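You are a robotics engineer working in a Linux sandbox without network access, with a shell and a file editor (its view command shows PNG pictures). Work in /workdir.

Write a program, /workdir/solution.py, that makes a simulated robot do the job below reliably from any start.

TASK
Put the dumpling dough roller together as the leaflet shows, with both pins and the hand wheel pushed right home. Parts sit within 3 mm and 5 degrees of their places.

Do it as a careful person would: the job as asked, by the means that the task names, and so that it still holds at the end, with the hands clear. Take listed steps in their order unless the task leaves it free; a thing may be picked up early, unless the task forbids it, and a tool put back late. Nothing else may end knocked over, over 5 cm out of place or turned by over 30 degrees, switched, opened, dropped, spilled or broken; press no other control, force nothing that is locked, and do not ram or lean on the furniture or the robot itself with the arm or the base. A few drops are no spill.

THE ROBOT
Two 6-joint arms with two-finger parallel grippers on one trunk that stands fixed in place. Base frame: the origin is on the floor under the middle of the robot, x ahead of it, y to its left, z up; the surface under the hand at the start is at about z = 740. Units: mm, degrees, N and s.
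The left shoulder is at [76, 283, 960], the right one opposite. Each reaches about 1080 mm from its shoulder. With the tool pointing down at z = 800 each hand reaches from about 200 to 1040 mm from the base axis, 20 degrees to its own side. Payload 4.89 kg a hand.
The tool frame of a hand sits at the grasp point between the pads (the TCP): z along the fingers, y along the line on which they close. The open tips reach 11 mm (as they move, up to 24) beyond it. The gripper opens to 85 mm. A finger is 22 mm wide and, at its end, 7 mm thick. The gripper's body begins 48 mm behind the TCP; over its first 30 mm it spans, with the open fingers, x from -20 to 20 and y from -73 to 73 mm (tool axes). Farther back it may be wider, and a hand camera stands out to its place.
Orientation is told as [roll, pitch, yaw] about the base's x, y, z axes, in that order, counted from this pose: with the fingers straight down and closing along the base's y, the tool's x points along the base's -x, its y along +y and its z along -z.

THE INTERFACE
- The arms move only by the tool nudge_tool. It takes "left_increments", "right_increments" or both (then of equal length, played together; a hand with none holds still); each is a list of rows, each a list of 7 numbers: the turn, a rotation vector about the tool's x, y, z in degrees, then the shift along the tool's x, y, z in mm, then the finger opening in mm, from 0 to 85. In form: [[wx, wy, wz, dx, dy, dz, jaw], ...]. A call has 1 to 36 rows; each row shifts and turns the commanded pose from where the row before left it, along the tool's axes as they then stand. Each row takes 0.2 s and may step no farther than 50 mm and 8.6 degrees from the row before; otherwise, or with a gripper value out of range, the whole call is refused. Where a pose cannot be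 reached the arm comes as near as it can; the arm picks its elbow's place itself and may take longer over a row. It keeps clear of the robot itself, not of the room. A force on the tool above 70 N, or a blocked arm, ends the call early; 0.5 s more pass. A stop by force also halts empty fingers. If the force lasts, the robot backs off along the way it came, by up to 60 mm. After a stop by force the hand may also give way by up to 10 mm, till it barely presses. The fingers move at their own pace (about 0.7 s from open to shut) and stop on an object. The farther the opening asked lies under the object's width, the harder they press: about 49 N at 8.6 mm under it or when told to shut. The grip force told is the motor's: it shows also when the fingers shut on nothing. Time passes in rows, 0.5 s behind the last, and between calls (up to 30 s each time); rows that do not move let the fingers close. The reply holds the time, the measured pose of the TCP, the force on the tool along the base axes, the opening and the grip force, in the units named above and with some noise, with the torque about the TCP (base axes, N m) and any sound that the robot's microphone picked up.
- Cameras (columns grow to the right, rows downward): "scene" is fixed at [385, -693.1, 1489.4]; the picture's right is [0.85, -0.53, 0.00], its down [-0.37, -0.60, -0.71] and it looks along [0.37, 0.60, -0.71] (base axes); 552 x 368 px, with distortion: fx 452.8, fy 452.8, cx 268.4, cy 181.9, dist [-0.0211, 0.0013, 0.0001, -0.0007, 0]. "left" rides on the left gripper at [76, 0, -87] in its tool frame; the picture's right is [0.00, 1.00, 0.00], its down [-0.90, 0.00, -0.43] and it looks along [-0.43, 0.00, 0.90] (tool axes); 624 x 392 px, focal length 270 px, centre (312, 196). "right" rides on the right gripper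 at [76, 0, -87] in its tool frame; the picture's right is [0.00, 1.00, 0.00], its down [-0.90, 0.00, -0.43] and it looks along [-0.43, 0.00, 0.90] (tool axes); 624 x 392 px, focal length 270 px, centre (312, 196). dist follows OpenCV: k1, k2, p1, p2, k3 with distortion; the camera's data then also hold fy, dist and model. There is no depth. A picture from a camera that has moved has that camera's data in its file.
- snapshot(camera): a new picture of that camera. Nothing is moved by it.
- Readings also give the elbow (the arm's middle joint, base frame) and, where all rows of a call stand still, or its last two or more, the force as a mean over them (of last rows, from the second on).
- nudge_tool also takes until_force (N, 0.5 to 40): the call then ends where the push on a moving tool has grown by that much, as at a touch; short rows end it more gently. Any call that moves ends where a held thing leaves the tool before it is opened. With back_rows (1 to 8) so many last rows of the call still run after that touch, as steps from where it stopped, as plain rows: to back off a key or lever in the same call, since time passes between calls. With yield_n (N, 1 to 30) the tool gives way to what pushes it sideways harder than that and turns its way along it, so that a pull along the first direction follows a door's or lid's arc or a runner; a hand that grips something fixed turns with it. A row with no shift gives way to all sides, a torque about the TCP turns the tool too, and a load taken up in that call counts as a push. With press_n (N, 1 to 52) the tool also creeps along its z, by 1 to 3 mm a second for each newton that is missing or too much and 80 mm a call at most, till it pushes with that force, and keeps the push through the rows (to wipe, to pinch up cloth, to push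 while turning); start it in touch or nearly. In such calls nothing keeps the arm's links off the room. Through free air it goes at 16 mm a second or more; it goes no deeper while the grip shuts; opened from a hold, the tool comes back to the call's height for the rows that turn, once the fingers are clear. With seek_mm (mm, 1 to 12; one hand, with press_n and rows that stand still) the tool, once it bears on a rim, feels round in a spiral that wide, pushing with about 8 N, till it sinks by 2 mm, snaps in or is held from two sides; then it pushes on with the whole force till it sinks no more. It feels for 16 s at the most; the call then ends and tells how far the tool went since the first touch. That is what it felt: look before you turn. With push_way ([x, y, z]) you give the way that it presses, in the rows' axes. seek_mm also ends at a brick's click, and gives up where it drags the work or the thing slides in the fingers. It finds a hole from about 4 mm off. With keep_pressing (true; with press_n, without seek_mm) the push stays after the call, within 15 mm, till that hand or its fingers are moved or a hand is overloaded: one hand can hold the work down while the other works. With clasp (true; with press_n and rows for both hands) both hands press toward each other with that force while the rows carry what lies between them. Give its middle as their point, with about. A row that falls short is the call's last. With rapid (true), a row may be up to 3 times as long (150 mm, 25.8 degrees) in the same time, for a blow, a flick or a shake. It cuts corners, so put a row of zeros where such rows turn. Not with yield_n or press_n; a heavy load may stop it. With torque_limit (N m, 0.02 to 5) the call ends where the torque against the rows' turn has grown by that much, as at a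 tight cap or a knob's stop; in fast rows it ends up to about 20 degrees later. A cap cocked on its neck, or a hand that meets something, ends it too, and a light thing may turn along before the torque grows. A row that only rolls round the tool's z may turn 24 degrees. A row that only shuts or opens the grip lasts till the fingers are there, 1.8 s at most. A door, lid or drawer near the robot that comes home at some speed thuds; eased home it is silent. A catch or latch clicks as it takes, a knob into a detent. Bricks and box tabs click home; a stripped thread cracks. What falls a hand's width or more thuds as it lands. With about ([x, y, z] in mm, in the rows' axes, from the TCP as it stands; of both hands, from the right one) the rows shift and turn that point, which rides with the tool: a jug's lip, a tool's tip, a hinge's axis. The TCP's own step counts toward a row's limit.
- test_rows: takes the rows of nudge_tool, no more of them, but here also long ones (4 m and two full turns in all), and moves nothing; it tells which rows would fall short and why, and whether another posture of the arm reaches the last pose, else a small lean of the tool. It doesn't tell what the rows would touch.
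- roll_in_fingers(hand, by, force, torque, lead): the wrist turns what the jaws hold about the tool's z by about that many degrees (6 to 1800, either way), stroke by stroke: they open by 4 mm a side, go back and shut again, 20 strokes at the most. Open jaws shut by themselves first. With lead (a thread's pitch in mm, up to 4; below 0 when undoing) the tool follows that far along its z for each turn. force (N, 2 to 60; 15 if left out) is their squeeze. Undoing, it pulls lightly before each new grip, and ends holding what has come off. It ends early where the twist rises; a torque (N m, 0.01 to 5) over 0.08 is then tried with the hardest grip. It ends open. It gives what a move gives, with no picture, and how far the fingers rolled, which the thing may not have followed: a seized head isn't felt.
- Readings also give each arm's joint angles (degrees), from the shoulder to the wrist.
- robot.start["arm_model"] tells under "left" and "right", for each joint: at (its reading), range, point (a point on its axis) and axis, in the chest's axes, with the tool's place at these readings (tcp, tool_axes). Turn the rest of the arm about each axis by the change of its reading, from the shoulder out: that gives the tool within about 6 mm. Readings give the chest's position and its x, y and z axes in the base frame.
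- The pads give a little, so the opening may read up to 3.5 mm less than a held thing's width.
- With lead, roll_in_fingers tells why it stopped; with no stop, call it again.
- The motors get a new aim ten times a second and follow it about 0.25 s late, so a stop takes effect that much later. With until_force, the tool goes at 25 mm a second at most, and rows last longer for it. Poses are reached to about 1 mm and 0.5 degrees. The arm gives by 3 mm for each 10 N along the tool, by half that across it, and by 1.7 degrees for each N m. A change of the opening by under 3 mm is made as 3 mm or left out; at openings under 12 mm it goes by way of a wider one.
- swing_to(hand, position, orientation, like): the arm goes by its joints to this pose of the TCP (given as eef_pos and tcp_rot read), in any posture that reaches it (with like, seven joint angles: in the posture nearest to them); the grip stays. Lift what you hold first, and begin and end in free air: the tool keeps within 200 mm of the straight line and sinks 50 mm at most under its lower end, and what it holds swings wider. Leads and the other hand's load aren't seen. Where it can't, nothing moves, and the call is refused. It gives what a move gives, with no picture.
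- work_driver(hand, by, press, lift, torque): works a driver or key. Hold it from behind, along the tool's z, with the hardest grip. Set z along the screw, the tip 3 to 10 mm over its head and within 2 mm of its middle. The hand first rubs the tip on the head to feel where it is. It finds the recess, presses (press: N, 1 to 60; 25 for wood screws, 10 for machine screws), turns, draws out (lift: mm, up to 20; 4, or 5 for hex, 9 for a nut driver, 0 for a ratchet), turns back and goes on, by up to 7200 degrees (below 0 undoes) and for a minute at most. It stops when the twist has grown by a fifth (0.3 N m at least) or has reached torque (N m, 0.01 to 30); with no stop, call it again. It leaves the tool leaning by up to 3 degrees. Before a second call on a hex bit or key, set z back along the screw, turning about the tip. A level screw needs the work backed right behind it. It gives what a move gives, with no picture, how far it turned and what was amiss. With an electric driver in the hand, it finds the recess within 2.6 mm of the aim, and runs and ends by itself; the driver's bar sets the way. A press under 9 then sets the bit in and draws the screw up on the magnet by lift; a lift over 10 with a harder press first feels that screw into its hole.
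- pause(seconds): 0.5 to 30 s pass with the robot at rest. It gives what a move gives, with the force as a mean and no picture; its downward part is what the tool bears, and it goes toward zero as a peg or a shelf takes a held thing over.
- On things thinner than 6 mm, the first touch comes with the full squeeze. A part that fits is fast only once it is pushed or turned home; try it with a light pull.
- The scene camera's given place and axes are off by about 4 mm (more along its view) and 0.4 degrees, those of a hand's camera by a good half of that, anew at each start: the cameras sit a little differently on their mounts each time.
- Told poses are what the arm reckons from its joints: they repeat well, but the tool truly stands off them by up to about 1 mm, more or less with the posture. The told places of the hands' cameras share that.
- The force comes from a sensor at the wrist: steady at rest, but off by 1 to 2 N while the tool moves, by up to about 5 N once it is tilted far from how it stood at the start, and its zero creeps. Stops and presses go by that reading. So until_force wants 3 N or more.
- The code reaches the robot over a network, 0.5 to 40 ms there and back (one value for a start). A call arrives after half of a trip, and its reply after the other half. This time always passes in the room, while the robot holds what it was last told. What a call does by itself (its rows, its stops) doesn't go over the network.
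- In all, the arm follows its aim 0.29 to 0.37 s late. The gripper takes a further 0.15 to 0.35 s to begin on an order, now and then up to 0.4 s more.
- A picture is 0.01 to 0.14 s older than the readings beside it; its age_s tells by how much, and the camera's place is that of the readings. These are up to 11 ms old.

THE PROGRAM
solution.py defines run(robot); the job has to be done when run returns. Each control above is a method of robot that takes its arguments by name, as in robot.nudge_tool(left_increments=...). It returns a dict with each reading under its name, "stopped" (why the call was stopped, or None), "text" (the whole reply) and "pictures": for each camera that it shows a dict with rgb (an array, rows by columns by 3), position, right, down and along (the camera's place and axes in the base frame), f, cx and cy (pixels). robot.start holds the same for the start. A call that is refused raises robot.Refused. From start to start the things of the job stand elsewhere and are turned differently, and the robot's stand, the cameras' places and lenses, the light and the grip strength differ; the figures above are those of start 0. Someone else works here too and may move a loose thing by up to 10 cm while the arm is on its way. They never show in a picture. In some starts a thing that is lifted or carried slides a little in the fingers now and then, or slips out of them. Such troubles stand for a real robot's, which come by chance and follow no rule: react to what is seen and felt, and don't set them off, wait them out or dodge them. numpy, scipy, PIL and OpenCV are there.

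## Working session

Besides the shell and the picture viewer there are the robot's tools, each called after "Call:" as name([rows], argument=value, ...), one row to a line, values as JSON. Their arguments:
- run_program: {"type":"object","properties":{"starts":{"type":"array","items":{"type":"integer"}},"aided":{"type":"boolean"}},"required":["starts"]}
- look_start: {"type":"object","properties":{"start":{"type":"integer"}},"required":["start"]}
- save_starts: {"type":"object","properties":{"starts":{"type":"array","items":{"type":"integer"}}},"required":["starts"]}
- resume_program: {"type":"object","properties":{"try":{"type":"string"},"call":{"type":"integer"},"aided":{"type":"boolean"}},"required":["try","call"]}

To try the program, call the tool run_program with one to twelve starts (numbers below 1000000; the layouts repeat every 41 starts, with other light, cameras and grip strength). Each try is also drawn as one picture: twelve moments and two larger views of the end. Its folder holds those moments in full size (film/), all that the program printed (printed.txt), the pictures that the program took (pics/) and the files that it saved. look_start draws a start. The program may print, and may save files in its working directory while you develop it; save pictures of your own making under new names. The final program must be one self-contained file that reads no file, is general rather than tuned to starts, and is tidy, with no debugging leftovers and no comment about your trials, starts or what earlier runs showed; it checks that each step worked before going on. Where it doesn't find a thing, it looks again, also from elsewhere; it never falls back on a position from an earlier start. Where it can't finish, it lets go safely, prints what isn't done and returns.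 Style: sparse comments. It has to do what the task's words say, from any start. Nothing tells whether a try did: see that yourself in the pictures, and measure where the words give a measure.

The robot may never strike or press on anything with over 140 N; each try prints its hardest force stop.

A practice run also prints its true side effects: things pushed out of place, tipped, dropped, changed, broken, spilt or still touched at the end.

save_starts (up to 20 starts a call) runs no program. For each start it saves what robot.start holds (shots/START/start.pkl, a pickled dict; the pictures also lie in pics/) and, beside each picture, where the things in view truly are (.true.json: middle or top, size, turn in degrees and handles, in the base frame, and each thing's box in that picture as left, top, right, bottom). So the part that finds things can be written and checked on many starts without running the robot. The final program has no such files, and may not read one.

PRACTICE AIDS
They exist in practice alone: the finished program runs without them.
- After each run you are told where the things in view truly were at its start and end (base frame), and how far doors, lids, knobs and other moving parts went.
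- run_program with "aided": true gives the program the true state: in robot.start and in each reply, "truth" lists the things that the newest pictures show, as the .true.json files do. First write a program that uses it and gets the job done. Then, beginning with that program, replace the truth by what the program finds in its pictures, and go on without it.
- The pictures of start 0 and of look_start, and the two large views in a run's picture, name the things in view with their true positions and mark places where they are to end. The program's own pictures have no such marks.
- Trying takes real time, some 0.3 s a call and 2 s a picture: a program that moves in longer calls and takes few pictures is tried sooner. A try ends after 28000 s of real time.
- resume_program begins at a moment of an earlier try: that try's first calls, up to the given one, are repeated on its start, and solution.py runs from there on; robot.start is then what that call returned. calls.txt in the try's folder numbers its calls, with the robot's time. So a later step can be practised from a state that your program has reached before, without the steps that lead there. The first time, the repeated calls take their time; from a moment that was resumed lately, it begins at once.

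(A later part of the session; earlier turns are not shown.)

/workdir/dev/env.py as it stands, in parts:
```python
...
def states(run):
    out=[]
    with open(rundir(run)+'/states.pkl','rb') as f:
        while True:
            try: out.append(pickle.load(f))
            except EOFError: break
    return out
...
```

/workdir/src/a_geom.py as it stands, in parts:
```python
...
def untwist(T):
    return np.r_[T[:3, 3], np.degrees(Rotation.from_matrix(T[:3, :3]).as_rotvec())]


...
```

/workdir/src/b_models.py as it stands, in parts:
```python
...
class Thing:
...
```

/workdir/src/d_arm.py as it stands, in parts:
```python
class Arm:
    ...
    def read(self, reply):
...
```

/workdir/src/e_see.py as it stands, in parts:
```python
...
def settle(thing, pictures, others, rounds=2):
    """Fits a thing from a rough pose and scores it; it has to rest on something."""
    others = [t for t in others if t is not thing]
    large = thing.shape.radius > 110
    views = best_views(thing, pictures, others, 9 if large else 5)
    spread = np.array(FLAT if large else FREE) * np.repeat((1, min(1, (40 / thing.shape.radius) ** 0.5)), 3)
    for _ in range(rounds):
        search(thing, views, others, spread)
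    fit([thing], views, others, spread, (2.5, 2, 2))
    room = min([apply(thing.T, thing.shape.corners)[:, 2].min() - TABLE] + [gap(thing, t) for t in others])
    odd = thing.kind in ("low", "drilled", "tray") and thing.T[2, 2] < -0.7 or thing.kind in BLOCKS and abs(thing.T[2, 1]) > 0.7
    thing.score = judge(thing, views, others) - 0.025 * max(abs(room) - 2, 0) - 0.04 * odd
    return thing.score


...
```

```bash
cd /workdir && cat src/g_bench.py src/h_job.py
```

```text
# ---------------------------------------------------------------- knowing the bench

SURVEY = [(470, 440, 0, 0), (680, 620, -90, 0), (740, 470, 0, 15), (640, 330, 90, 0),
          (660, 30, 90, 0), (740, 160, -10, 15), (680, 340, -90, 0), (450, 130, 0, 0)]
GROUPS = (["wheel", "green", "yellow"], 2 * list(BLOCKS), ["square", "plain", "tray"], ["pin", "pin"])
ON_TABLE, BY_FRAME = (1.5, 1.5, 0.6, 1, 1, 2), (1.5, 1.5, 1, 0.15, 0.15, 0.5)


class Trouble(Exception):
    """A step did not go as planned."""


class Bench:
    """The two arms and what is known of the things before them."""

    def __init__(self, robot):
        self.arms = [Arm(robot, hand) for hand in HANDS]
        self.things, self.top, self.seats = [], None, seats()

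    @property
    def frame(self):
        return next(t for t in self.things if t.kind == "frame")

    def besides(self, *things):
        return [t for t in self.things if t not in things]

    def other(self, arm):
        return self.arms[arm is self.arms[0]]

    def way_to(self, arm, goal):
        return route(arm, goal, self.besides(arm.load) + self.other(arm).bodies(), arm.load and (arm.load.shape, arm.hold))

    def travel(self, arm, goal, way=None):
        way = way or self.way_to(arm, goal)
        if way is None:
            raise Trouble("no free way for the arm")
        if not arm.go(*way, step=30 if arm.load else 45):
            note("travel stopped", arm.stopped, arm.pose, arm.force)  #DEV
            raise Trouble("the arm was stopped on its way")

    def park(self, arm):
        home = shift(450, 520 * arm.side, 1060) @ DOWN
        if apart(arm.aim, home)[0] > 20:
            self.travel(arm, home)

    def tour(self):
        """Pictures of the whole bench from above, by each hand that is free."""
        pictures = []
        for arm in self.arms:
            if arm.load:
                continue
            self.park(self.other(arm))
            for k, (x, y, yaw, pitch) in enumerate(SURVEY):
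                T = shift(x, y * arm.side, 1130) @ turn(Z, yaw * arm.side) @ turn(Y, -pitch) @ DOWN @ pose(-CAMERA[:3, 3])
                if k == 0:
                    self.travel(arm, T)
                else:
                    arm.go(*arm.sweep(arm.aim, T), jaw=85)
                pictures.append(arm.look())
        return pictures

    def move_frame(self, T):
        change = shift(*T[:2, 3], TABLE) @ turn(Z, heading(T[:2, 0])) @ inv(self.frame.T)
        for thing in [self.frame] + [t for t in self.things if t.built]:
            thing.T = change @ thing.T

    def missing(self, kinds):
        return [kind for kind, n in Counter(kinds).items() for _ in range(n - sum(t.kind == kind for t in self.things))]

    def belied(self, thing, pictures):
        """Whether new pictures show that a thing has gone; if it has not, its pose is refreshed."""
        others, again = self.besides(thing), Thing(thing.kind, thing.T)
        if sum(p.shows(apply(thing.T, thing.shape.inside), others).mean() for p in pictures
               if np.linalg.norm(p.T[:3, 3] - thing.middle) < 520) < 1.5:
            return False
        settle(again, pictures, others)
        note("  again", thing.kind, thing.score, again.score, *apart(thing.T, again.T))  #DEV
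        if again.score < 0.8 * thing.score:
            return True
        if thing is self.frame:
            self.move_frame(again.T)
        else:
            thing.T = again.T
        return False

    def find_furniture(self, pictures):
        volume = Volume(pictures)
        fixed, self.top = [], volume.top
        for kinds in (["leaflet"], ["frame"], ["board", "board"]):
            fixed += find(kinds, volume, fixed)
        fit(fixed, pictures, [], FLAT, (6, 5, 4, 3, 2.5, 2, 2), slack=0.4, calibrate=True)
        fixed[2:] = [Thing(f"{hand} board", shift(*b.T[:2, 3], TABLE) @ turn(Z, heading(b.T[:2, 0]) % 180 - 180))
                     for hand, b in zip(HANDS, sorted(fixed[2:], key=lambda b: -b.T[1, 3]))]
        self.things = fixed

    def survey(self):
        """Looks over the bench and finds whatever is not known, or is no longer where it was."""
        pictures, first = self.tour(), not self.things
        if first:
            self.find_furniture(pictures)
        else:
            loads = [arm.load for arm in self.arms]
            self.things = [t for t in self.things if t.built or t in loads or t.shape.radius > 110 or not self.belied(t, pictures)]
            if self.belied(self.frame, pictures):
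                others = [t for t in self.besides(self.frame) if not t.built]
                for frame in find(["frame"], Volume(pictures, others, self.top), others, 0.3):
                    self.move_frame(frame.T)
        volume = None
        for kinds in filter(None, map(self.missing, GROUPS)):
            volume = Volume(pictures, self.things, self.top) if volume is None or "pin" in kinds else volume
            self.things += find(kinds, volume, self.things)
        if first:
            fit(self.things, pictures, [], [FLAT if t.shape.radius > 110 else (3,) * 6 for t in self.things], (2.5, 2, 2, 2),
                slack=0.4, calibrate=True)
            for arm in self.arms:
                arm.calibrated = True
        note("survey", *[f"{t.kind} {t.score:.2f}" for t in self.things if t.score], self.missing(sum(GROUPS, [])))  #DEV

    def look(self, arm):
        picture = arm.look()
        picture.clear &= ~picture.cover([(t.shape, t.T) for t in self.other(arm).bodies()], 3)
        return picture

    def post(self, arm, marks, side, busy):
        """Sends the arm where it can watch the marks while the other tool passes through the `busy` poses."""
        other = self.other(arm)
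        rivals = [t for T in busy for t in other.bodies(T)]
        for T in itertools.islice(lookouts(arm, marks, side, self.besides(other.load), rivals), 6):
            way = self.way_to(arm, T)
            if way:
                self.travel(arm, T, way)
                note("  posted", apply(T, CAMERA[:3, 3]) - marks.mean(0), side)  #DEV
                return True
        return False

    def sight(self, thing, pictures, spread, axes=None):
        """Fits the thing to close pictures and tells how well it is borne out."""
        others, expected = self.besides(thing), thing.T
        axes = pose(thing.middle) if axes is None else axes
        search(thing, pictures, others, np.array(spread), axes)
        fit([thing], pictures, others, spread, (2.5, 2, 1.5, 1.5), [axes], [expected])
        return judge(thing, pictures, others)

    def measure(self, part, spread, axes, pictures):
        """Fits a part and the frame together. Gives the frame's pose as the first picture has it, and the part's score."""
        others, expected, frames = self.besides(self.frame, part), [self.frame.T, part.T], []
        for picture in pictures:
            frames.append(Thing("frame", self.frame.T))
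            search(frames[-1], [picture], others + [part], np.array((2, 2, 1, 0.1, 0.1, 0.6)))
            fit(frames[-1:], [picture], others + [part], BY_FRAME, (2.5, 2), expected=expected[:1])
            picture.error = inv(picture.T) @ frames[0].T @ inv(frames[-1].T) @ picture.T
        frame = frames[0]
        search(part, pictures, others + [frame], np.array(spread), axes)
        fit([frame, part], pictures, others, [BY_FRAME, spread], (2.5, 2, 1.5, 1.5, 1.5), [pose(frame.middle), axes], expected,
            [0.7, 1.5][:len(pictures)])
        score = judge(part, pictures, others + [frame])
        if judge(frame, pictures, others + [part]) < 0.5:
            note("  no frame", judge(frame, pictures, others + [part]))  #DEV
            raise Trouble("the frame is not where it was")
        if np.any(np.greater(apart(frame.T, self.frame.T), (2.5, 0.8))):
            note("  FRAME MOVED")  #DEV
            self.move_frame(frame.T)
        note("  frame", *[judge(frame, [p], others + [part]) for p in pictures], inv(self.frame.T) @ frame.T, *[p.error[:3, 3] for p in pictures],  #DEV
             "part", *[judge(part, [p], others + [frame]) for p in pictures], inv(axes) @ part.T @ inv(expected[1]) @ axes)  #DEV
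        return frame.T, score


# ---------------------------------------------------------------- the job

PECKS = [(0, 0), (0, 0)] + [(r * np.cos(a), r * np.sin(a)) for r, n in ((0.7, 6), (1.3, 8)) for a in np.arange(n) * 4.4]


class Job(Bench):
    def pick(self, move, part):
        arm, before = move.arm, part.T
        self.travel(arm, part.T @ move.pull @ move.G @ shift(z=-BACK_OFF))
        arm.go(jaw=move.opening)
        score = self.sight(part, [self.look(arm)], ON_TABLE)
        note("  pick", score, part.score, inv(before) @ part.T)  #DEV
        if score < 0.62 * part.score:
            part.T = before
            raise Trouble(f"the {part.kind} part is not where it was")
        if np.any(np.greater(apart(before, part.T), (4, 6))):
            return
        grip = part.T @ move.pull @ move.G
        above = grip @ shift(z=8 - BACK_OFF)
        self.failed.append((arm, grip))
        arm.go(above)
        if not arm.go(grip, until_force=7) and apart(arm.pose, grip)[0] > 2.5:
            note("  pick stopped", inv(grip) @ arm.pose, arm.force)  #DEV
            arm.go(above)
            raise Trouble("the fingers met something")
        arm.go(jaw=move.width - 12, rest=2, free=False)
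        arm.load, arm.hold, arm.grip = part, inv(move.G), move
        if not self.holds(arm):
            note("  closed", arm.width, move.width, inv(grip) @ arm.pose, arm.force)  #DEV
            arm.load = None
            arm.go(jaw=move.opening, rest=2)
            arm.go(above)
            raise Trouble("the grip missed")
        if not arm.go(moved(arm.aim, 30 * Z), step=8):
            raise Trouble("the part could not be lifted")
        note("  lifted", arm.width - move.width, arm.force)  #DEV

    def holds(self, arm):
        return max(arm.grip.width - 4.5, 1.5) < arm.width < arm.grip.width + 2.5

    def in_hand(self, arm):
        """Sets the held part where the pads allow it to be, and tells how far it may have slid, in the tool's axes."""
        part, G = arm.load, arm.grip.G
        if part.kind == "tray" or part.kind == "wheel" and arm.grip.width > 13:
            part.T = arm.pose @ arm.hold
            return 2, 0.4, 2, 1.5, 3, 1.5
        part.T = arm.pose @ twist(untwist(arm.hold @ G) * (1, 0, 1, 0, 1, 0)) @ inv(G)
        return 2, 0.1, 2, 0.12, 3, 0.15

    def let_go(self, arm, spare, back):
        arm.load.T, arm.load = arm.pose @ arm.hold, None
        arm.go(jaw=arm.grip.width + spare, rest=3, free=False)
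        arm.go(arm.aim @ back, step=12)

    def lay_down(self, move):
        arm, part = move.arm, move.arm.load
        self.travel(arm, moved(move.target, 30 * Z) @ inv(arm.hold))
        picture = self.look(arm)
        self.sight(part, [picture], self.in_hand(arm), arm.pose)
        arm.hold = inv(arm.pose) @ part.T
        down = move.target @ inv(arm.hold)
        arm.go(moved(down, 20 * Z))
        arm.go(moved(down, -8 * Z), until_force=4, step=5, free=False)
        note("  laid", inv(move.target) @ arm.pose @ arm.hold, arm.force)  #DEV
        if (arm.pose - down)[2, 3] > 6:
            arm.go(moved(down, 30 * Z))
            raise Trouble("something lies where the part was to be set down")
        self.let_go(arm, 10, shift(z=-BACK_OFF))
        self.sight(part, [self.look(arm)], (3, 3, 1, 3, 3, 4))
        note("  lies", inv(move.target) @ part.T)  #DEV

    def follow_shaft(self, seat, F, pictures):
        """Turns the wheel's seat with the square end of the roller."""
        roller = next(t for t in self.things if t.kind == "square")
        roller.T, before = F @ inv(self.frame.T) @ roller.T, seat.T
        score = self.sight(roller, pictures, (1, 0.4, 0.4, 12, 0.2, 0.2), pose(roller.T[:3, 3], F[:3, :3]))
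        seen = untwist(inv(F) @ roller.T)
        roll = (heading((inv(F) @ roller.T)[1:3, 1]) + 45) % 90 - 45
        seat.T = pose(seat.T[:3, 3]) @ turn(X, roll)
        roller.T = self.frame.T @ shift(seen[0], 0, seat.T[2, 3]) @ turn(X, roll)
        note("  shaft", score, seen, roll)  #DEV
        return (heading((inv(before) @ seat.T)[1:3, 1]) + 45) % 90 - 45

    def insert(self, move, seat):
        arm, eye, part = move.arm, self.other(move.arm), move.arm.load
        F, inside, planned = self.frame.T, inv(self.frame.T) @ move.target, inv(move.G)
        across = np.eye(3)[seat.way == 0]

        def tool(short, aside=(0, 0)):
            return F @ moved(inside, np.dot(aside, across) - short * seat.way) @ inv(arm.hold)

        def left():
            return (inside - inv(F) @ arm.pose @ arm.hold)[:3, 3] @ seat.way

        self.travel(arm, tool(seat.travel))
        marks = apply(move.target, part.shape.sparse[30::6])
        ahead = marks @ F[:3, :3] @ seat.way
        marks = np.vstack([marks[ahead >= np.median(ahead)] - seat.travel * F[:3, :3] @ seat.way, marks[::4]])
        watchers = [arm] + [eye] * self.post(eye, marks, arm.pose[:3, 1], [arm.pose, tool(move.short)])
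        for aside in PECKS:
            for _ in range(3):
                pictures = [self.look(a) for a in watchers]
                F, score = self.measure(part, self.in_hand(arm), arm.pose, pictures)
                arm.hold = inv(arm.pose) @ part.T
                if seat.kind == "wheel":
                    inside = inside @ turn(X, self.follow_shaft(seat, F, pictures))
                if np.any(np.greater(apart(arm.hold, planned), (5, 7))):
                    note("  SLID", arm.hold @ inv(planned))  #DEV
                    return
                if np.all(np.less(apart(arm.pose, tool(seat.travel)), (4, 2))):
                    break
                arm.go(tool(seat.travel), rest=2)
            arm.go(tool(seat.travel - 4, aside), rest=2)
            arm.aim = arm.pose
            arm.go(tool(move.short or -6, aside), until_force=5, step=10, free=False)
            note("  in", left(), move.short, F[:3, :3].T @ arm.force, inv(F @ inside) @ arm.pose @ arm.hold)  #DEV
            if move.short + 2 < left() < seat.depth - 2 and seat.kind != "tray":
                arm.go(moved(arm.aim, (left() - (move.short or -6)) * F[:3, :3] @ seat.way), until_force=12, yield_n=3, step=5, free=False)
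                note("  on", left(), F[:3, :3].T @ arm.force, inv(F @ inside) @ arm.pose @ arm.hold)  #DEV
            if not self.holds(arm):
                raise Trouble("the part left the fingers")
            if left() < move.short + 2:
                break
            arm.go(moved(arm.aim, (left() - seat.travel) * F[:3, :3] @ seat.way), step=10)
        else:
            raise Trouble(f"the {seat.name} does not go in")
        if seat.kind == "pin" and not move.short:
            arm.go(tool(-10), until_force=15, step=2, free=False)
        self.let_go(arm, 5, move.back)
        self.make_fast(seat, part, inside, watchers)

    def inspect(self, seat, part, inside, watchers):
        """The frame's pose, and how the part is off its seat in the frame's axes."""
        pictures, fits = [self.look(a) for a in watchers], []
        for start in [part.T] + [self.frame.T @ inside] * (apart(part.T, self.frame.T @ inside)[0] > 5):
            part.T = start
            F, score = self.measure(part, np.r_[1 + 2 * np.abs(seat.way), 1 + 9 * (seat.kind == "wheel"), 1, 1], pose(part.T[:3, 3], self.frame.T[:3, :3]), pictures)
            fits.append((score, F, inv(F) @ part.T))
        score, F, seen = max(fits, key=lambda found: found[0])
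        part.T = self.frame.T @ seen
        off = np.r_[(seen - inside)[:3, 3], untwist(seen @ inv(inside))[3:]]
        note("  seated", score, off)  #DEV
        return F, off

    def make_fast(self, seat, part, inside, watchers):
        """Checks a part that has been let go in its seat, and pushes it home where it is short."""
        for attempt in range(4):
            F, off = self.inspect(seat, part, inside, watchers)
            short = -off[:3] @ seat.way
            if np.abs(off[:3] + short * seat.way).max() > 2.6 or np.abs(off[3:] * (1 - np.abs(seat.way))).max() > 4:
                return
            if short < (0.8 if seat.kind in ("pin", "wheel") else 2):
                part.built, seat.part = True, part
                return
            if attempt == 3 or seat.kind == "tray":
                return
            watchers = self.push(seat, part, F, short, 10 + 8 * attempt)

    def push(self, seat, part, F, short, force):
        way = F[:3, :3] @ seat.way
        for arm, opening, T in itertools.islice(pushes(self.arms, part, F @ seat.T, way, short, self.things), 1):
            start, eye = moved(T, -(short + 7) * way), self.other(arm)
            note("  push", arm.hand, inv(F @ seat.T) @ T, force)  #DEV
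            self.park(eye)
            self.travel(arm, start @ shift(z=-BACK_OFF))
            arm.go(jaw=opening)
            arm.go(start, until_force=6)
            arm.go(moved(T, (2 + force / 4) * way), until_force=force, step=2, free=False)
            note("  pushed", (arm.pose - T)[:3, 3] @ way, bool(arm.stopped), F[:3, :3].T @ arm.force)  #DEV
            part.T = moved(part.T, (short + min((arm.pose - T)[:3, 3] @ way, 0)) * way)
            arm.go(start, start @ shift(z=-BACK_OFF), step=10)
            marks = apply(part.T, part.shape.sparse[30::6])
            return [arm] + [eye] * self.post(eye, marks, np.cross(way, Z if abs(way[2]) < 0.7 else F[:3, 1]), [arm.pose])
        raise Trouble(f"the {seat.name} cannot be pushed home")

    def advance(self, seat):
        """Takes the next step toward filling the seat: a pick, a setting down to grip anew, or the putting in."""
        keep(self, seat.name)  #DEV
        held, options = [arm.load for arm in self.arms if arm.load], []
        for part in held or [t for t in self.things if t.kind == seat.kind and not t.built]:
            if not held:
                upright(part)
            options.append((*plan(self.arms, part, seat, self.frame.T @ seat.T, self.frame.T[:3, :3] @ seat.way,
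                                  self.things, self.top, self.failed), part))
        cost, move, part = min(options, key=lambda option: option[0], default=(0, None, None))
        if not move:
            raise Trouble(f"no grip serves for the {seat.name}" if part else f"the {seat.name} is not to be seen")
        note(" " * bool(held) + seat.name, cost, move.arm.hand, "short", move.short, *[] if held else ["at", part.T[:3, 3], "G", move.G])  #DEV
        self.park(self.other(move.arm))
        if not held:
            self.pick(move, part)
        elif move.short is None:
            self.lay_down(move)
        else:
            self.insert(move, seat)

    def recover(self):
        for arm in self.arms:
            if arm.load and not self.holds(arm):
                self.things.remove(arm.load)
                arm.load = None
            self.park(arm)
        self.survey()

    def fill(self, seat):
        self.failed, troubles = [], 0
        for _ in range(24):
            try:
                self.advance(seat)
            except Trouble as trouble:
                note("TROUBLE", trouble)  #DEV
                troubles += 1
                if troubles > 3:
                    raise
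                self.recover()
            if seat.part:
                return
        raise Trouble(f"the {seat.name} does not stay in its place")


def run(robot):
    job = Job(robot)
    try:
        job.survey()
        for seat in job.seats:
            if not seat.part:
                job.fill(seat)
        for arm in job.arms:
            job.park(arm)
    except Trouble as trouble:
        note("GAVE UP", trouble)  #DEV
        print(trouble)
    keep(job, "end")  #DEV
```

```bash
cd /workdir && for f in build.py hook.py env.py resume.py plans.py why.py synth.py; do echo "## $f"; cat dev/$f; done
```

```text
## build.py
import sys,glob
def source(main=None):
    fs=sorted(glob.glob('/workdir/src/*.py'))
    return ''.join(open(f).read() for f in fs)+(open(main).read() if main else '')
if __name__=='__main__':
    a=sys.argv[1:]
    s=source()
    if a and a[0]=='dev': s+=open('/workdir/dev/hook.py').read()+''.join(open(f).read() for f in a[1:])
    else: s=''.join(l for l in s.splitlines(True) if not l.rstrip().endswith('#DEV'))
    compile(s,'solution.py','exec'); open('/workdir/solution.py','w').write(s); print(s.count('\n'),'lines')
## hook.py


_calls = [0, 0, 0.0]
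def note(*a):
    def f(v):
        if isinstance(v, np.ndarray): return str(np.round(untwist(v) if v.shape == (4, 4) else v, 1).tolist()).replace(', ', ' ')
        return f'{v:.2f}' if isinstance(v, (float, np.floating)) else str(v)
    with open('notes.txt', 'a') as o: o.write(f'c{_calls[0]} p{_calls[1]} t{_calls[2]:.0f} ' + ' '.join(map(f, a)) + '\n')
def keep(job, name):
    import pickle
    things = [{k: v for k, v in vars(t).items() if k != 'shape'} for t in job.things]
    at = lambda t: job.things.index(t) if t in job.things else None
    arms = [{k: at(v) if k == 'load' else (v and dict(vars(v), arm=None)) if k == 'grip' else v for k, v in vars(a).items() if k not in ('robot', 'chain')} for a in job.arms]
    with open('states.pkl', 'ab') as f: pickle.dump(dict(name=name, call=_calls[0], things=things, arms=arms, top=job.top, seats=[at(s.part) for s in job.seats]), f)
class _Log:
    def __init__(s, r): s.r, s.start, s.Refused, s.log = r, r.start, r.Refused, []; s.put('start', {}, r.start)
    def put(s, n, kw, rep):
        import pickle
        rep = dict(rep, pictures={c: {k: v for k, v in p.items() if k != 'rgb'} for c, p in (rep.get('pictures') or {}).items()})
        with open('log.pkl', 'ab') as f: pickle.dump((n, kw, rep), f)
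    def __getattr__(s, n):
        def call(**kw):
            rep = getattr(s.r, n)(**kw); s.put(n, kw, rep)
            _calls[0] += 1; _calls[1] += n == 'snapshot'; _calls[2] = rep.get('time', _calls[2])
            return rep
        return call
_run = run
def run(robot):
    try: _run(_Log(robot))
    except Exception:
        import traceback; note(traceback.format_exc()); print('crashed')
## env.py
import os; os.environ['OMP_NUM_THREADS']=os.environ['OPENBLAS_NUM_THREADS']='1'
import sys,glob,pickle,time,json
sys.path.insert(0,'/workdir/dev')
for _f in sorted(glob.glob('/workdir/src/*.py')): exec(compile(open(_f).read(),_f,'exec'))
from mont import mont
from truth import truth,KN
np.set_printoptions(precision=2,suppress=True,linewidth=170)
def rundir(run): return sorted(glob.glob(f'/workdir/runs/{run}'))[-1]
def loadlog(run):
    d=rundir(run); out=[]
    with open(d+'/log.pkl','rb') as f:
        while True:
            try: out.append(pickle.load(f))
            except EOFError: break
    files=[f for f in sorted(glob.glob(d+'/pics/*.png'),key=lambda f:int(f.split('/')[-1].split('_')[0])) if '/000_' not in f]
    files=files[len(files)-sum(len(r['pictures']) for n,k,r in out[1:]):]
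    for n,kw,rep in out:
        for c,p in rep['pictures'].items():
            p['file']=f'{d}/pics/000_{c}.png' if n=='start' else files.pop(0)
    return out
def withrgb(p): return dict(p,rgb=cv2.imread(p['file'])[...,::-1].copy())
class Fake:
    def __init__(s,start): s.start=dict(start,pictures={c:withrgb(start['pictures'][c]) if c in start['pictures'] and os.path.exists(start['pictures'][c]['file']) else dict(rgb=np.zeros((240,8,3),np.uint8)) for c in HANDS})
def loadpics(run,first=0,last=None,arms=None):
    L=loadlog(run); arms=arms or {h:Arm(Fake(L[0][2]),h) for h in HANDS}; P=[]; k=0
    for n,kw,rep in L[1:]:
        if n=='snapshot':
            (h,p),=rep['pictures'].items()
            if k>=first and (last is None or k<last): P.append(Picture(withrgb(p),arms[h])); P[-1].file=p['file']; P[-1].eef=arms[h].pose
            k+=1
        elif 'left_width' in rep:
            for a in arms.values(): a.read(rep)
    return arms,P
def draw(p,things,k=2,crop=None,gamma=.7,col=(255,0,255)):
    im=cv2.resize((255*(cv2.imread(p.file)/255.)**gamma).astype(np.uint8),None,fx=k,fy=k,interpolation=cv2.INTER_CUBIC)
    for t in things:
        s=p.edges(t,[o for o in things if o is not t])
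        if s is None: continue
        for u,n in zip(s[1],s[2]):
            d=n[::-1]*(1,-1)*.6
            cv2.line(im,tuple(((u-d+.5)*k*8-4).astype(int)),tuple(((u+d+.5)*k*8-4).astype(int)),col,1,cv2.LINE_AA,3)
    return im if crop is None else im[int(crop[1]*k):int(crop[3]*k),int(crop[0]*k):int(crop[2]*k)]
PAL={'table':(60,110,60),'board':(130,70,70),'brass':(0,200,255),'wood':(30,80,150),'red':(0,0,255),'green':(0,255,0),'pale':(255,255,255),'dark':(200,0,200)}
def classes(p): return (np.clip(sum(p.maps[c][...,None]/255.*np.array(v) for c,v in PAL.items()),0,255)*(.3+.7*(p.clear>0))[...,None]).astype(np.uint8)
def world(s):
    arms,P=loadpics(f'012_start{s}'); P=P[1:9]+P[10:]
    th,m,er,top=pickle.load(open(f'/workdir/dev/world{s}.pkl','rb'))
    for h in HANDS: arms[h].mount=m[h]
    for p,e in zip(P,er): p.error=e
    return arms,P,[Thing(*t) for t in th],top
def around(P,T,at,n=3,w=60):
    probe=Thing('low',pose(at)); out=[]
    for p in best_views(probe,P,[],n):
        u=np.clip(p.project(np.array(at,float)),w,(624-w,392-w)).astype(int); c=(u[0]-w,u[1]-w,u[0]+w,u[1]+w)
        out.append(draw(p,T,3,c))
    return out
def states(run):
    out=[]
    with open(rundir(run)+'/states.pkl','rb') as f:
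        while True:
            try: out.append(pickle.load(f))
            except EOFError: break
    return out
def revive(st,start):
    job=Job.__new__(Job); job.things=[]; job.top=st['top']; job.seats=seats(); job.arms=[Arm(start,h) for h in HANDS]
    for d in st['things']: t=Thing(d['kind'],d['T']); vars(t).update(d); job.things.append(t)
    for a,d in zip(job.arms,st['arms']): vars(a).update(d); a.load=None if d['load'] is None else job.things[d['load']]; a.grip=d.get('grip') and Move(**dict(d['grip'],arm=a))
    for s,i in zip(job.seats,st['seats']): s.part=None if i is None else job.things[i]
    return job
def note(*a): print(*[untwist(v).round(1) if isinstance(v,np.ndarray) and v.shape==(4,4) else round(v,2) if isinstance(v,float) else v for v in a])
def scene(run,name,pics):
    """job at the last state called name; pictures by number p (as in notes)"""
    L=loadlog(run); S=states(run); st=S[name] if isinstance(name,int) else [s for s in S if s['name'].startswith(name)][-1]; job=revive(st,Fake(L[0][2])); P={}; k=0
    for n,kw,rep in L[1:]:
        if n=='snapshot':
            k+=1; (h,p),=rep['pictures'].items()
            if k in pics: P[k]=Picture(withrgb(p),job.arms[HANDS.index(h)]); P[k].file=p['file']; P[k].truth=rep.get('truth'); P[k].told_eef=P[k].arm.told
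        elif 'left_width' in rep:
            for a in job.arms: a.read(rep)
    return job,[P[k] for k in pics]
## resume.py
"""python3 dev/resume.py run state(name|index) [extra.py]: builds a solution that goes on from a kept state"""
exec(open('/workdir/dev/env.py').read())
import base64,subprocess
run,name=sys.argv[1:3]; S=states(run)
st=S[int(name)] if name.lstrip('-').isdigit() else [s for s in S if s['name'].startswith(name)][0]
open('/tmp/resume_main.py','w').write(f'''
_job_init = Job.__init__
def _init(job, robot):
    import pickle, base64
    st = pickle.loads(base64.b64decode({base64.b64encode(pickle.dumps(st))!r}))
    _calls[0] = st['call']
    robot.start = dict(robot.start, pictures={{h: dict(rgb=np.zeros((240, 8, 3), np.uint8)) for h in HANDS}})
    _job_init(job, robot); job.top = st['top']
    for d in st['things']: t = Thing(d['kind'], d['T']); vars(t).update(d); job.things.append(t)
    for a, d in zip(job.arms, st['arms']): vars(a).update(d); a.load = None if d['load'] is None else job.things[d['load']]; a.grip = d.get('grip') and Move(**dict(d['grip'], arm=a))
    for s, i in zip(job.seats, st['seats']): s.part = None if i is None else job.things[i]
    job.survey = lambda first=[1], s=job.survey: first.pop() if first else s()
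Job.__init__ = _init
''')
subprocess.run(['python3','/workdir/dev/build.py','dev','/tmp/resume_main.py']+sys.argv[3:],cwd='/workdir'); print('resume',rundir(run).split('/')[-1],'call',st['call'],st['name'])
## plans.py
exec(open('/workdir/dev/env.py').read()); exec(open('/workdir/dev/synth.py').read())
last=['']
def note(*a): last[0]=' '.join(a[1:])
arms=[Arm(Fake(loadlog('012_start0')[0][2]),h) for h in HANDS]
def plans(s,T,top):
    F=[t for t in T if t.kind=='frame'][0]; out=[]
    for seat in seats():
        t0=time.time(); opts=[]
        for p in T:
            if p.kind==seat.kind and not p.built:
                upright(p); last[0]=''; opts.append((*plan(arms,p,seat,F.T@seat.T,F.T[:3,:3]@seat.way,T,top),p,last[0]))
        c,m,p,d=min(opts,key=lambda o:o[0]); dt=time.time()-t0
        if c>3 or dt>8: out.append(f"{seat.kind} {c:.1f} {d}"+(f" s{m.short}" if m and m.short else '')+(f" pull{apart(m.pull,np.eye(4))[1]:.0f}" if m and seat.kind=='wheel' else '')+(f" ({dt:.0f}s)" if dt>5 else ''))
        p.T=F.T@seat.T; p.built=True
    print(s,untwist(F.T)[[0,1,5]].round(),'; '.join(out),flush=True)
if __name__=='__main__':
  for s in map(int,sys.argv[1:]):
    th,m,er,top=pickle.load(open(f'/workdir/dev/world{s}.pkl','rb')); plans(s,[Thing(*t) for t in th],top)
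## why.py
def why_pick(arms,w,T):
    G,W,C=grips(w.kind); T=[t for t in T if t is not w]
    print(w.kind,w.T[:3,3].round(),'x',w.T[:3,0].round(2),'z',w.T[:3,2].round(2),'near',[(t.kind,round(gap(w,t))) for t in T if gap(w,t)<40])
    for arm in arms:
        why=Counter(); good=[]
        for g in range(len(G)):
            t=righted(w)@G[g]; h=hand_shape(W[g]+6)
            if t[2,2]>0.2: continue
            if apply(t,h.corners)[:,2].min()<TABLE+.7: r='table'
            elif not np.isfinite(arm.chain.strain(t)+arm.chain.strain(t@shift(z=-BACK_OFF))): r='reach'
            elif not arm_has_room(arm,t,T): r='arm'
            elif not arm_has_room(arm,moved(t,30*Z),T): r='lift'
            elif nearest(hand_shape(W[g]+8+2*apart(t,w.T@G[g])[0]),t,w,1)<1: r='self'
            elif not check_pick(arm,w,G[g],W[g],T): r=next((x.kind for x in T if not line_is_free(arm,t,t@shift(z=-BACK_OFF),W[g]+6,[x],.7)),'?')
            else: r='ok'; good.append((round(angle(t[:3,2],-Z)),int(W[g])))
            why[r]+=1
        print('  ',arm.hand,dict(why),sorted(set(good))[:6])
def why_seat(arms,seat,F,T):
    G,W,C=grips(seat.kind); way=F[:3,:3]@seat.way
    for arm in arms:
      for k,(S,_) in enumerate(ways_round(seat.kind)):
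        why=Counter(); home=F@seat.T@S; hover=moved(home,-seat.travel*way)
        for g in range(len(G)):
            t=home@G[g]
            if t[2,2]>0.2 or apply(t,hand_shape(W[g]).corners)[:,2].min()<TABLE+.7: continue
            if not np.isfinite(arm.chain.strain(t)+arm.chain.strain(hover@G[g])): r='reach'
            elif not has_room(SHAPES[seat.kind],hover,[x for x in T if not x.built and x.kind!='frame'],2): r='hover'
            elif not arm_has_room(arm,t,T) or not arm_has_room(arm,hover@G[g],T): r='arm'
            elif check_seat(arm,seat,home,way,G[g],W[g],T): r='ok'
            else: r=next((x.kind for x in T if not line_is_free(arm,moved(t,-seat.shorts[-1]*way),hover@G[g],W[g]+5,[x],1.2)),'back')
            why[r]+=1
        print('  seat',arm.hand,k,dict(why))
def at_seat(s,n):
    th,m,er,top=pickle.load(open(f'/workdir/dev/world{s}.pkl','rb')); T=[Thing(*t) for t in th]; F=T[1].T
    for seat in seats()[:n]:
        p=min([t for t in T if t.kind==seat.kind and not t.built],key=lambda t:abs(t.T[2,3]-760)+angle(t.T[:3,2],Z)); p.T=F@seat.T; p.built=True
    ps=[t for t in T if t.kind==seats()[n].kind and not t.built]
    for p in ps: upright(p)
    return T,F,ps,top
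## synth.py
def synth(s):
    out=[]
    for t in truth(s):
        k=t['kind']; c=np.array(t['centre']); 
        if k=='board': k='left board' if c[1]>truth(s)[0]['centre'][1] else 'right board'
        if k not in SHAPES: continue
        R=turn(Z,t['yaw'])
        if k=='wheel': R=R@turn(Y,{114:114,90:-90}.get(t['tilt'],t['tilt']))
        elif k in BLOCKS and t['tilt']>70: R=R@ON_SIDE
        T=pose(c)@R@pose(-SHAPES[k].middle)
        if 'board' in k or k in('frame','leaflet'): T[2,3]=TABLE
        out.append(Thing(k,T))
    return sorted(out,key=lambda t:['leaflet','frame','left board','right board',t.kind].index(t.kind))
```

```bash
cd /workdir && sed -i 's/- 0.04 \* odd/- 0.1 * odd/' src/e_see.py && python3 dev/build.py dev && cat dev/truth.py dev/mont.py
```

```text
1637 lines
import json
KN={'dough roller frame':'frame','low bearing block':'low','tall bearing block':'tall','drilled bearing block':'drilled','locking pin':'pin','square-ended roller shaft':'square','plain roller shaft':'plain','red hand wheel':'wheel','flour tray':'tray','yellow guard plate':'yellow','green outlet plate':'green','grey parts board':'board'}
def truth(s):
    out=[];seen=set()
    for ss in (s%41,s%41+41):
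        if ss>43: continue
        for c in ['scene','left','right']:
            for t in json.load(open(f'/workdir/shots/{ss}/pics/000_{c}.true.json'))['things']:
                k=(t['name'],tuple(t['centre']))
                if k in seen: continue
                seen.add(k); t['kind']=KN.get(t['name'],t['name']); out.append(t)
    return out
import sys,cv2,numpy as np
def mont(files,cols,scale=1.0,out='/workdir/pics/m.png',crop=None,labels=True):
    ims=[]
    for f in files:
        im=cv2.imread(f) if isinstance(f,str) else f
        if crop: im=im[crop[1]:crop[3],crop[0]:crop[2]]
        im=cv2.resize(im,None,fx=scale,fy=scale,interpolation=cv2.INTER_CUBIC if scale>1 else cv2.INTER_AREA)
        if labels and isinstance(f,str): cv2.putText(im,f[-28:],(3,12),0,0.4,(0,255,255),1)
        ims.append(im)
    h=max(i.shape[0] for i in ims); w=max(i.shape[1] for i in ims)
    rows=(len(ims)+cols-1)//cols
    M=np.zeros((rows*h,cols*w,3),np.uint8)
    for k,i in enumerate(ims): M[k//cols*h:k//cols*h+i.shape[0],k%cols*w:k%cols*w+i.shape[1]]=i
    cv2.imwrite(out,M)
if __name__=='__main__':
    a=sys.argv[1:]
    crop=None
    if a[2].startswith('crop='): crop=[int(x) for x in a.pop(2)[5:].split(',')]
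    mont(a[2:],int(a[0]),float(a[1]),crop=crop)
```

Call:
run_program(starts=[36,34,0,12], aided=true)

```text
start 36: the program ran to its end; ended at 235 s after 95 calls; force stops 0; side effects: roller tray is still touched; picture: runs/017_start36/film.png
truly, at the start (base frame, mm): dough roller frame middle [795.0, 0.0, 813.0], turned -90.0 degrees; low bearing block middle [677.0, 365.0, 755.0], turned -90.0 degrees; tall bearing block middle [677.0, 290.0, 769.0], turned -90.0 degrees; drilled bearing block middle [677.0, 215.0, 762.0], turned -90.0 degrees; locking pin middle [543.0, -340.0, 749.0], turned 101.0 degrees; low bearing block middle [792.0, 421.0, 753.0], turned -75.0 degrees; tall bearing block middle [771.0, 332.0, 769.0], turned 136.0 degrees; drilled bearing block middle [914.0, -96.0, 755.0], turned 116.0 degrees; locking pin middle [698.0, -388.0, 767.0], turned -90.0 degrees; square-ended roller shaft middle [830.0, 289.0, 776.0], turned -90.0 degrees; plain roller shaft middle [961.0, 322.0, 767.0], turned -176.0 degrees; red hand wheel middle [847.0, -383.0, 806.0], turned -90.0 degrees; flour tray middle [543.0, -237.0, 752.0], turned -82.0 degrees; yellow guard plate middle [795.0, -225.0, 806.0], turned -90.0 degrees; green outlet plate middle [885.0, -225.0, 806.0], turned -90.0 degrees; grey parts board middle [795.0, 290.0, 758.0], turned -90.0 degrees
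truly, at the end (base frame, mm): dough roller frame middle [795.0, 0.0, 813.0], turned -90.0 degrees; low bearing block middle [677.0, 365.0, 755.0], turned -90.0 degrees; tall bearing block middle [677.0, 290.0, 769.0], turned -90.0 degrees; drilled bearing block middle [677.0, 215.0, 762.0], turned -90.0 degrees; locking pin middle [543.0, -340.0, 749.0], turned 101.0 degrees; low bearing block middle [792.0, 421.0, 753.0], turned -75.0 degrees; tall bearing block middle [771.0, 332.0, 769.0], turned 136.0 degrees; drilled bearing block middle [914.0, -96.0, 755.0], turned 116.0 degrees; locking pin middle [698.0, -388.0, 767.0], turned -90.0 degrees; square-ended roller shaft middle [830.0, 289.0, 776.0], turned -90.0 degrees; plain roller shaft middle [961.0, 322.0, 767.0], turned -176.0 degrees; red hand wheel middle [847.0, -383.0, 806.0], turned -90.0 degrees; flour tray middle [461.0, 520.0, 1044.0], turned 180.0 degrees; yellow guard plate middle [795.0, -225.0, 806.0], turned -90.0 degrees; green outlet plate middle [885.0, -225.0, 806.0], turned -90.0 degrees
no free way for the arm

start 34: the program ran to its end; ended at 233 s after 96 calls; force stops 0; side effects: roller tray is still touched; picture: runs/017_start34/film.png
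truly, at the start (base frame, mm): dough roller frame middle [645.0, -100.0, 813.0], turned -90.0 degrees; low bearing block middle [527.0, 265.0, 755.0], turned -90.0 degrees; tall bearing block middle [527.0, 190.0, 769.0], turned -90.0 degrees; drilled bearing block middle [527.0, 115.0, 762.0], turned -90.0 degrees; locking pin middle [548.0, -430.0, 767.0], turned -90.0 degrees; low bearing block middle [680.0, 336.0, 748.0], turned 91.0 degrees; tall bearing block middle [619.0, 252.0, 769.0], turned -164.0 degrees; drilled bearing block middle [749.0, 12.0, 755.0], turned 122.0 degrees; locking pin middle [531.0, -549.0, 753.0], turned -162.0 degrees; square-ended roller shaft middle [680.0, 189.0, 776.0], turned -90.0 degrees; plain roller shaft middle [760.0, 204.0, 776.0], turned -90.0 degrees; red hand wheel middle [726.0, -439.0, 806.0], turned -99.0 degrees; flour tray middle [383.0, -320.0, 752.0], turned -52.0 degrees; yellow guard plate middle [645.0, -325.0, 806.0], turned -90.0 degrees; green outlet plate middle [735.0, -325.0, 806.0], turned -90.0 degrees; grey parts board middle [645.0, 190.0, 758.0], turned -90.0 degrees
truly, at the end (base frame, mm): dough roller frame middle [645.0, -100.0, 813.0], turned -90.0 degrees; locking pin middle [548.0, -430.0, 767.0], turned -90.0 degrees; drilled bearing block middle [749.0, 12.0, 755.0], turned 122.0 degrees; locking pin middle [531.0, -549.0, 753.0], turned -162.0 degrees; red hand wheel middle [726.0, -439.0, 806.0], turned -99.0 degrees; flour tray middle [461.0, 519.0, 1043.0], turned 0.0 degrees; yellow guard plate middle [645.0, -325.0, 806.0], turned -90.0 degrees; green outlet plate middle [735.0, -325.0, 806.0], turned -90.0 degrees; grey parts board middle [645.0, -390.0, 763.0], turned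 -90.0 degrees
no free way for the arm

start 0: the program ran to its end; ended at 231 s after 95 calls; force stops 0; side effects: roller tray is still touched; picture: runs/017_start0/film.png
truly, at the start (base frame, mm): dough roller frame middle [745.0, 51.0, 813.0], turned -112.0 degrees; low bearing block middle [577.0, 415.0, 755.0], turned -90.0 degrees; tall bearing block middle [577.0, 340.0, 769.0], turned -90.0 degrees; drilled bearing block middle [577.0, 265.0, 762.0], turned -90.0 degrees; locking pin middle [593.0, -293.0, 767.0], turned -93.0 degrees; low bearing block middle [708.0, 469.0, 754.0], turned 40.0 degrees; tall bearing block middle [788.0, 313.0, 769.0], turned 35.0 degrees; drilled bearing block middle [804.0, 243.0, 762.0], turned 69.0 degrees; locking pin middle [590.0, -351.0, 767.0], turned -93.0 degrees; square-ended roller shaft middle [730.0, 339.0, 776.0], turned -90.0 degrees; plain roller shaft middle [857.0, 441.0, 767.0], turned 153.0 degrees; red hand wheel middle [938.0, -235.0, 753.0], turned 161.0 degrees; flour tray middle [559.0, -221.0, 759.0], turned -7.0 degrees; yellow guard plate middle [696.0, -193.0, 806.0], turned -93.0 degrees; green outlet plate middle [785.0, -198.0, 806.0], turned -93.0 degrees; grey parts board middle [695.0, 340.0, 758.0], turned -90.0 degrees
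truly, at the end (base frame, mm): dough roller frame middle [745.0, 51.0, 813.0], turned -112.0 degrees; low bearing block middle [577.0, 415.0, 755.0], turned -90.0 degrees; tall bearing block middle [577.0, 340.0, 769.0], turned -90.0 degrees; locking pin middle [593.0, -293.0, 767.0], turned -93.0 degrees; low bearing block middle [708.0, 469.0, 754.0], turned 40.0 degrees; locking pin middle [590.0, -351.0, 767.0], turned -93.0 degrees; square-ended roller shaft middle [730.0, 339.0, 776.0], turned -90.0 degrees; plain roller shaft middle [857.0, 441.0, 767.0], turned 153.0 degrees; red hand wheel middle [938.0, -235.0, 753.0], turned 161.0 degrees; flour tray middle [462.0, 520.0, 1044.0], turned 0.0 degrees; yellow guard plate middle [696.0, -193.0, 806.0], turned -93.0 degrees; green outlet plate middle [785.0, -198.0, 806.0], turned -93.0 degrees; grey parts board middle [695.0, 340.0, 758.0], turned -90.0 degrees
no free way for the arm

start 12: the program ran to its end; ended at 232 s after 96 calls; force stops 0; side effects: roller tray is still touched; picture: runs/017_start12/film.png
truly, at the start (base frame, mm): dough roller frame middle [687.0, -73.0, 813.0], turned -170.0 degrees; low bearing block middle [527.0, 315.0, 755.0], turned -90.0 degrees; tall bearing block middle [527.0, 240.0, 769.0], turned -90.0 degrees; drilled bearing block middle [527.0, 165.0, 762.0], turned -90.0 degrees; locking pin middle [550.0, -386.0, 767.0], turned -92.0 degrees; low bearing block middle [597.0, 371.0, 753.0], turned 94.0 degrees; tall bearing block middle [602.0, 240.0, 769.0], turned -90.0 degrees; drilled bearing block middle [692.0, 90.0, 755.0], turned -152.0 degrees; locking pin middle [506.0, -524.0, 749.0], turned -80.0 degrees; square-ended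 roller shaft middle [680.0, 239.0, 776.0], turned -90.0 degrees; plain roller shaft middle [760.0, 254.0, 776.0], turned -90.0 degrees; red hand wheel middle [730.0, -427.0, 806.0], turned -92.0 degrees; flour tray middle [572.0, -303.0, 759.0], turned 57.0 degrees; yellow guard plate middle [650.0, -285.0, 806.0], turned -92.0 degrees; green outlet plate middle [740.0, -288.0, 806.0], turned -92.0 degrees; grey parts board middle [645.0, 240.0, 758.0], turned -90.0 degrees
truly, at the end (base frame, mm): dough roller frame middle [687.0, -73.0, 813.0], turned -170.0 degrees; low bearing block middle [527.0, 315.0, 755.0], turned -90.0 degrees; tall bearing block middle [527.0, 240.0, 769.0], turned -90.0 degrees; drilled bearing block middle [527.0, 165.0, 762.0], turned -90.0 degrees; locking pin middle [550.0, -386.0, 767.0], turned -92.0 degrees; low bearing block middle [597.0, 371.0, 753.0], turned 94.0 degrees; tall bearing block middle [602.0, 240.0, 769.0], turned -90.0 degrees; locking pin middle [506.0, -524.0, 749.0], turned -80.0 degrees; square-ended roller shaft middle [680.0, 239.0, 776.0], turned -90.0 degrees; plain roller shaft middle [760.0, 254.0, 776.0], turned -90.0 degrees; red hand wheel middle [730.0, -427.0, 806.0], turned -92.0 degrees; flour tray middle [461.0, 519.0, 1043.0], turned 179.0 degrees; yellow guard plate middle [650.0, -285.0, 806.0], turned -92.0 degrees; green outlet plate middle [740.0, -288.0, 806.0], turned -92.0 degrees; grey parts board middle [648.0, -350.0, 763.0], turned -92.0 degrees
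no free way for the arm
```

```bash
cd /workdir && cat > /tmp/t.py <<'EOF'
exec(open('/workdir/dev/env.py').read())
W={}
for s in (0,1,2,9,12,13,21,35):
    th,m,er,top=pickle.load(open(f'/workdir/dev/world{s}.pkl','rb')); W[s]=([Thing(*t) for t in th],top)
for s in (36,34):
    st=states(f'017_start{s}')[0]; W[s]=([Thing(d['kind'],d['T']) for d in st['things']],st['top'])
for s,(T,top) in W.items():
    print(s,*[untwist(t.T)[[0,1,5]].round() for t in T[:4]], top.min(0),top.max(0))
EOF
python3 /tmp/t.py; cat runs/017_start12/notes.txt | cut -c1-260 | head -12; python3 -c "
import json;print(json.load(open('/workdir/shots/3/pics/000_scene.true.json'))['things'][1]); print(json.load(open('/workdir/shots/3/pics/000_scene.json')))"
```

```text
0 [984.  49. -91.] [ 744.   51. -112.] [694. 340. -90.] [ 691. -259.  -93.] [ 280. -680.] [1072.  772.]
1 [925.  45. -91.] [676.  51.   9.] [644. 340. -90.] [ 647. -259.  -92.] [ 280. -680.] [1024.  772.]
2 [1025.   76.  -88.] [812.  31.  91.] [746. 340. -90.] [ 746. -241.  -90.] [ 316. -676.] [1128.  768.]
9 [1029.   93.  -89.] [791.  73. -61.] [746. 391. -90.] [ 746. -191.  -90.] [ 312. -628.] [1128.  780.]
12 [ 927. -114.  -92.] [ 687.  -73. -170.] [644. 241. -90.] [ 647. -351.  -92.] [ 280. -776.] [1024.  676.]
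13 [1130.  -51.  -91.] [897. -83. 116.] [851. 232. -90.] [ 845. -341.  -90.] [ 416. -768.] [1224.  672.]
21 [1031.  -33.  -90.] [807. -32.  33.] [745. 241. -90.] [ 745. -341.  -90.] [ 312. -772.] [1124.  676.]
35 [1110. -226.  -87.] [ 855. -174.  -95.] [846. 141. -90.] [ 827. -457.  -89.] [ 412. -820.] [1224.  572.]
36 [1075.   -8.  -91.] [796.   0. -90.] [794. 290. -90.] [ 795. -291.  -90.] [ 360. -724.] [1176.  724.]
34 [ 915. -138.  -90.] [ 645. -100.  -90.] [645. 191. -90.] [ 644. -390.  -90.] [ 280. -820.] [1024.  628.]
c34 p16 t65 survey leaflet 0.67 frame 0.77 yellow 0.90 green 0.81 wheel 0.79 drilled 0.78 drilled 0.77 low 0.75 tall 0.73 tall 0.74 low 0.73 tray 0.74 square 0.71 plain 0.70 pin 0.80 pin 0.79 []
c34 p16 t65   chain l1 l0
c34 p16 t65 flour tray 0.55 left short 0 at [571.6 -303.6 759.9] G [11.0 0.0 16.5 180.0 -0.0 0.0]
c39 p17 t110   pick 0.75 0.74 [-2.8 0.4 -0.5 -0.3 1.3 0.7]
c43 p17 t117   lifted 1.40 [-0.5 -1.0 -0.9]
c43 p17 t117   chain l1 l0
c43 p17 t117  flour tray 0.00 left short 0
c43 p17 t117 TROUBLE no free way for the arm
c61 p25 t159   again yellow 0.90 0.89 2.26 0.90
c61 p25 t159   again green 0.81 0.82 0.69 0.29
c61 p25 t159   again wheel 0.79 0.80 0.64 0.20
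c61 p25 t159   again pin 0.80 0.80 1.10 0.53
{'name': 'low bearing block', 'centre': [577.0, 315.0, 755.0], 'size': [25.0, 42.0, 16.0], 'yaw': -90.0, 'tilt': 0, 'foot_top_z': [747.0, 763.0], 'box': [255, 282, 276, 302]}
{'position': [420.5, 568.3, 1690.7], 'right': [-0.8733, -0.4871, 0.0], 'down': [-0.4079, 0.7313, -0.5466], 'along': [0.2663, -0.4774, -0.8374], 'f': 405.4, 'cx': 268.4, 'cy': 181.9, 'fy': 405.5, 'dist': [-0.0211, 0.0013, 0.0001, -0.0007, 0], 'model': 'radial', 'age_s': 0.111}
```

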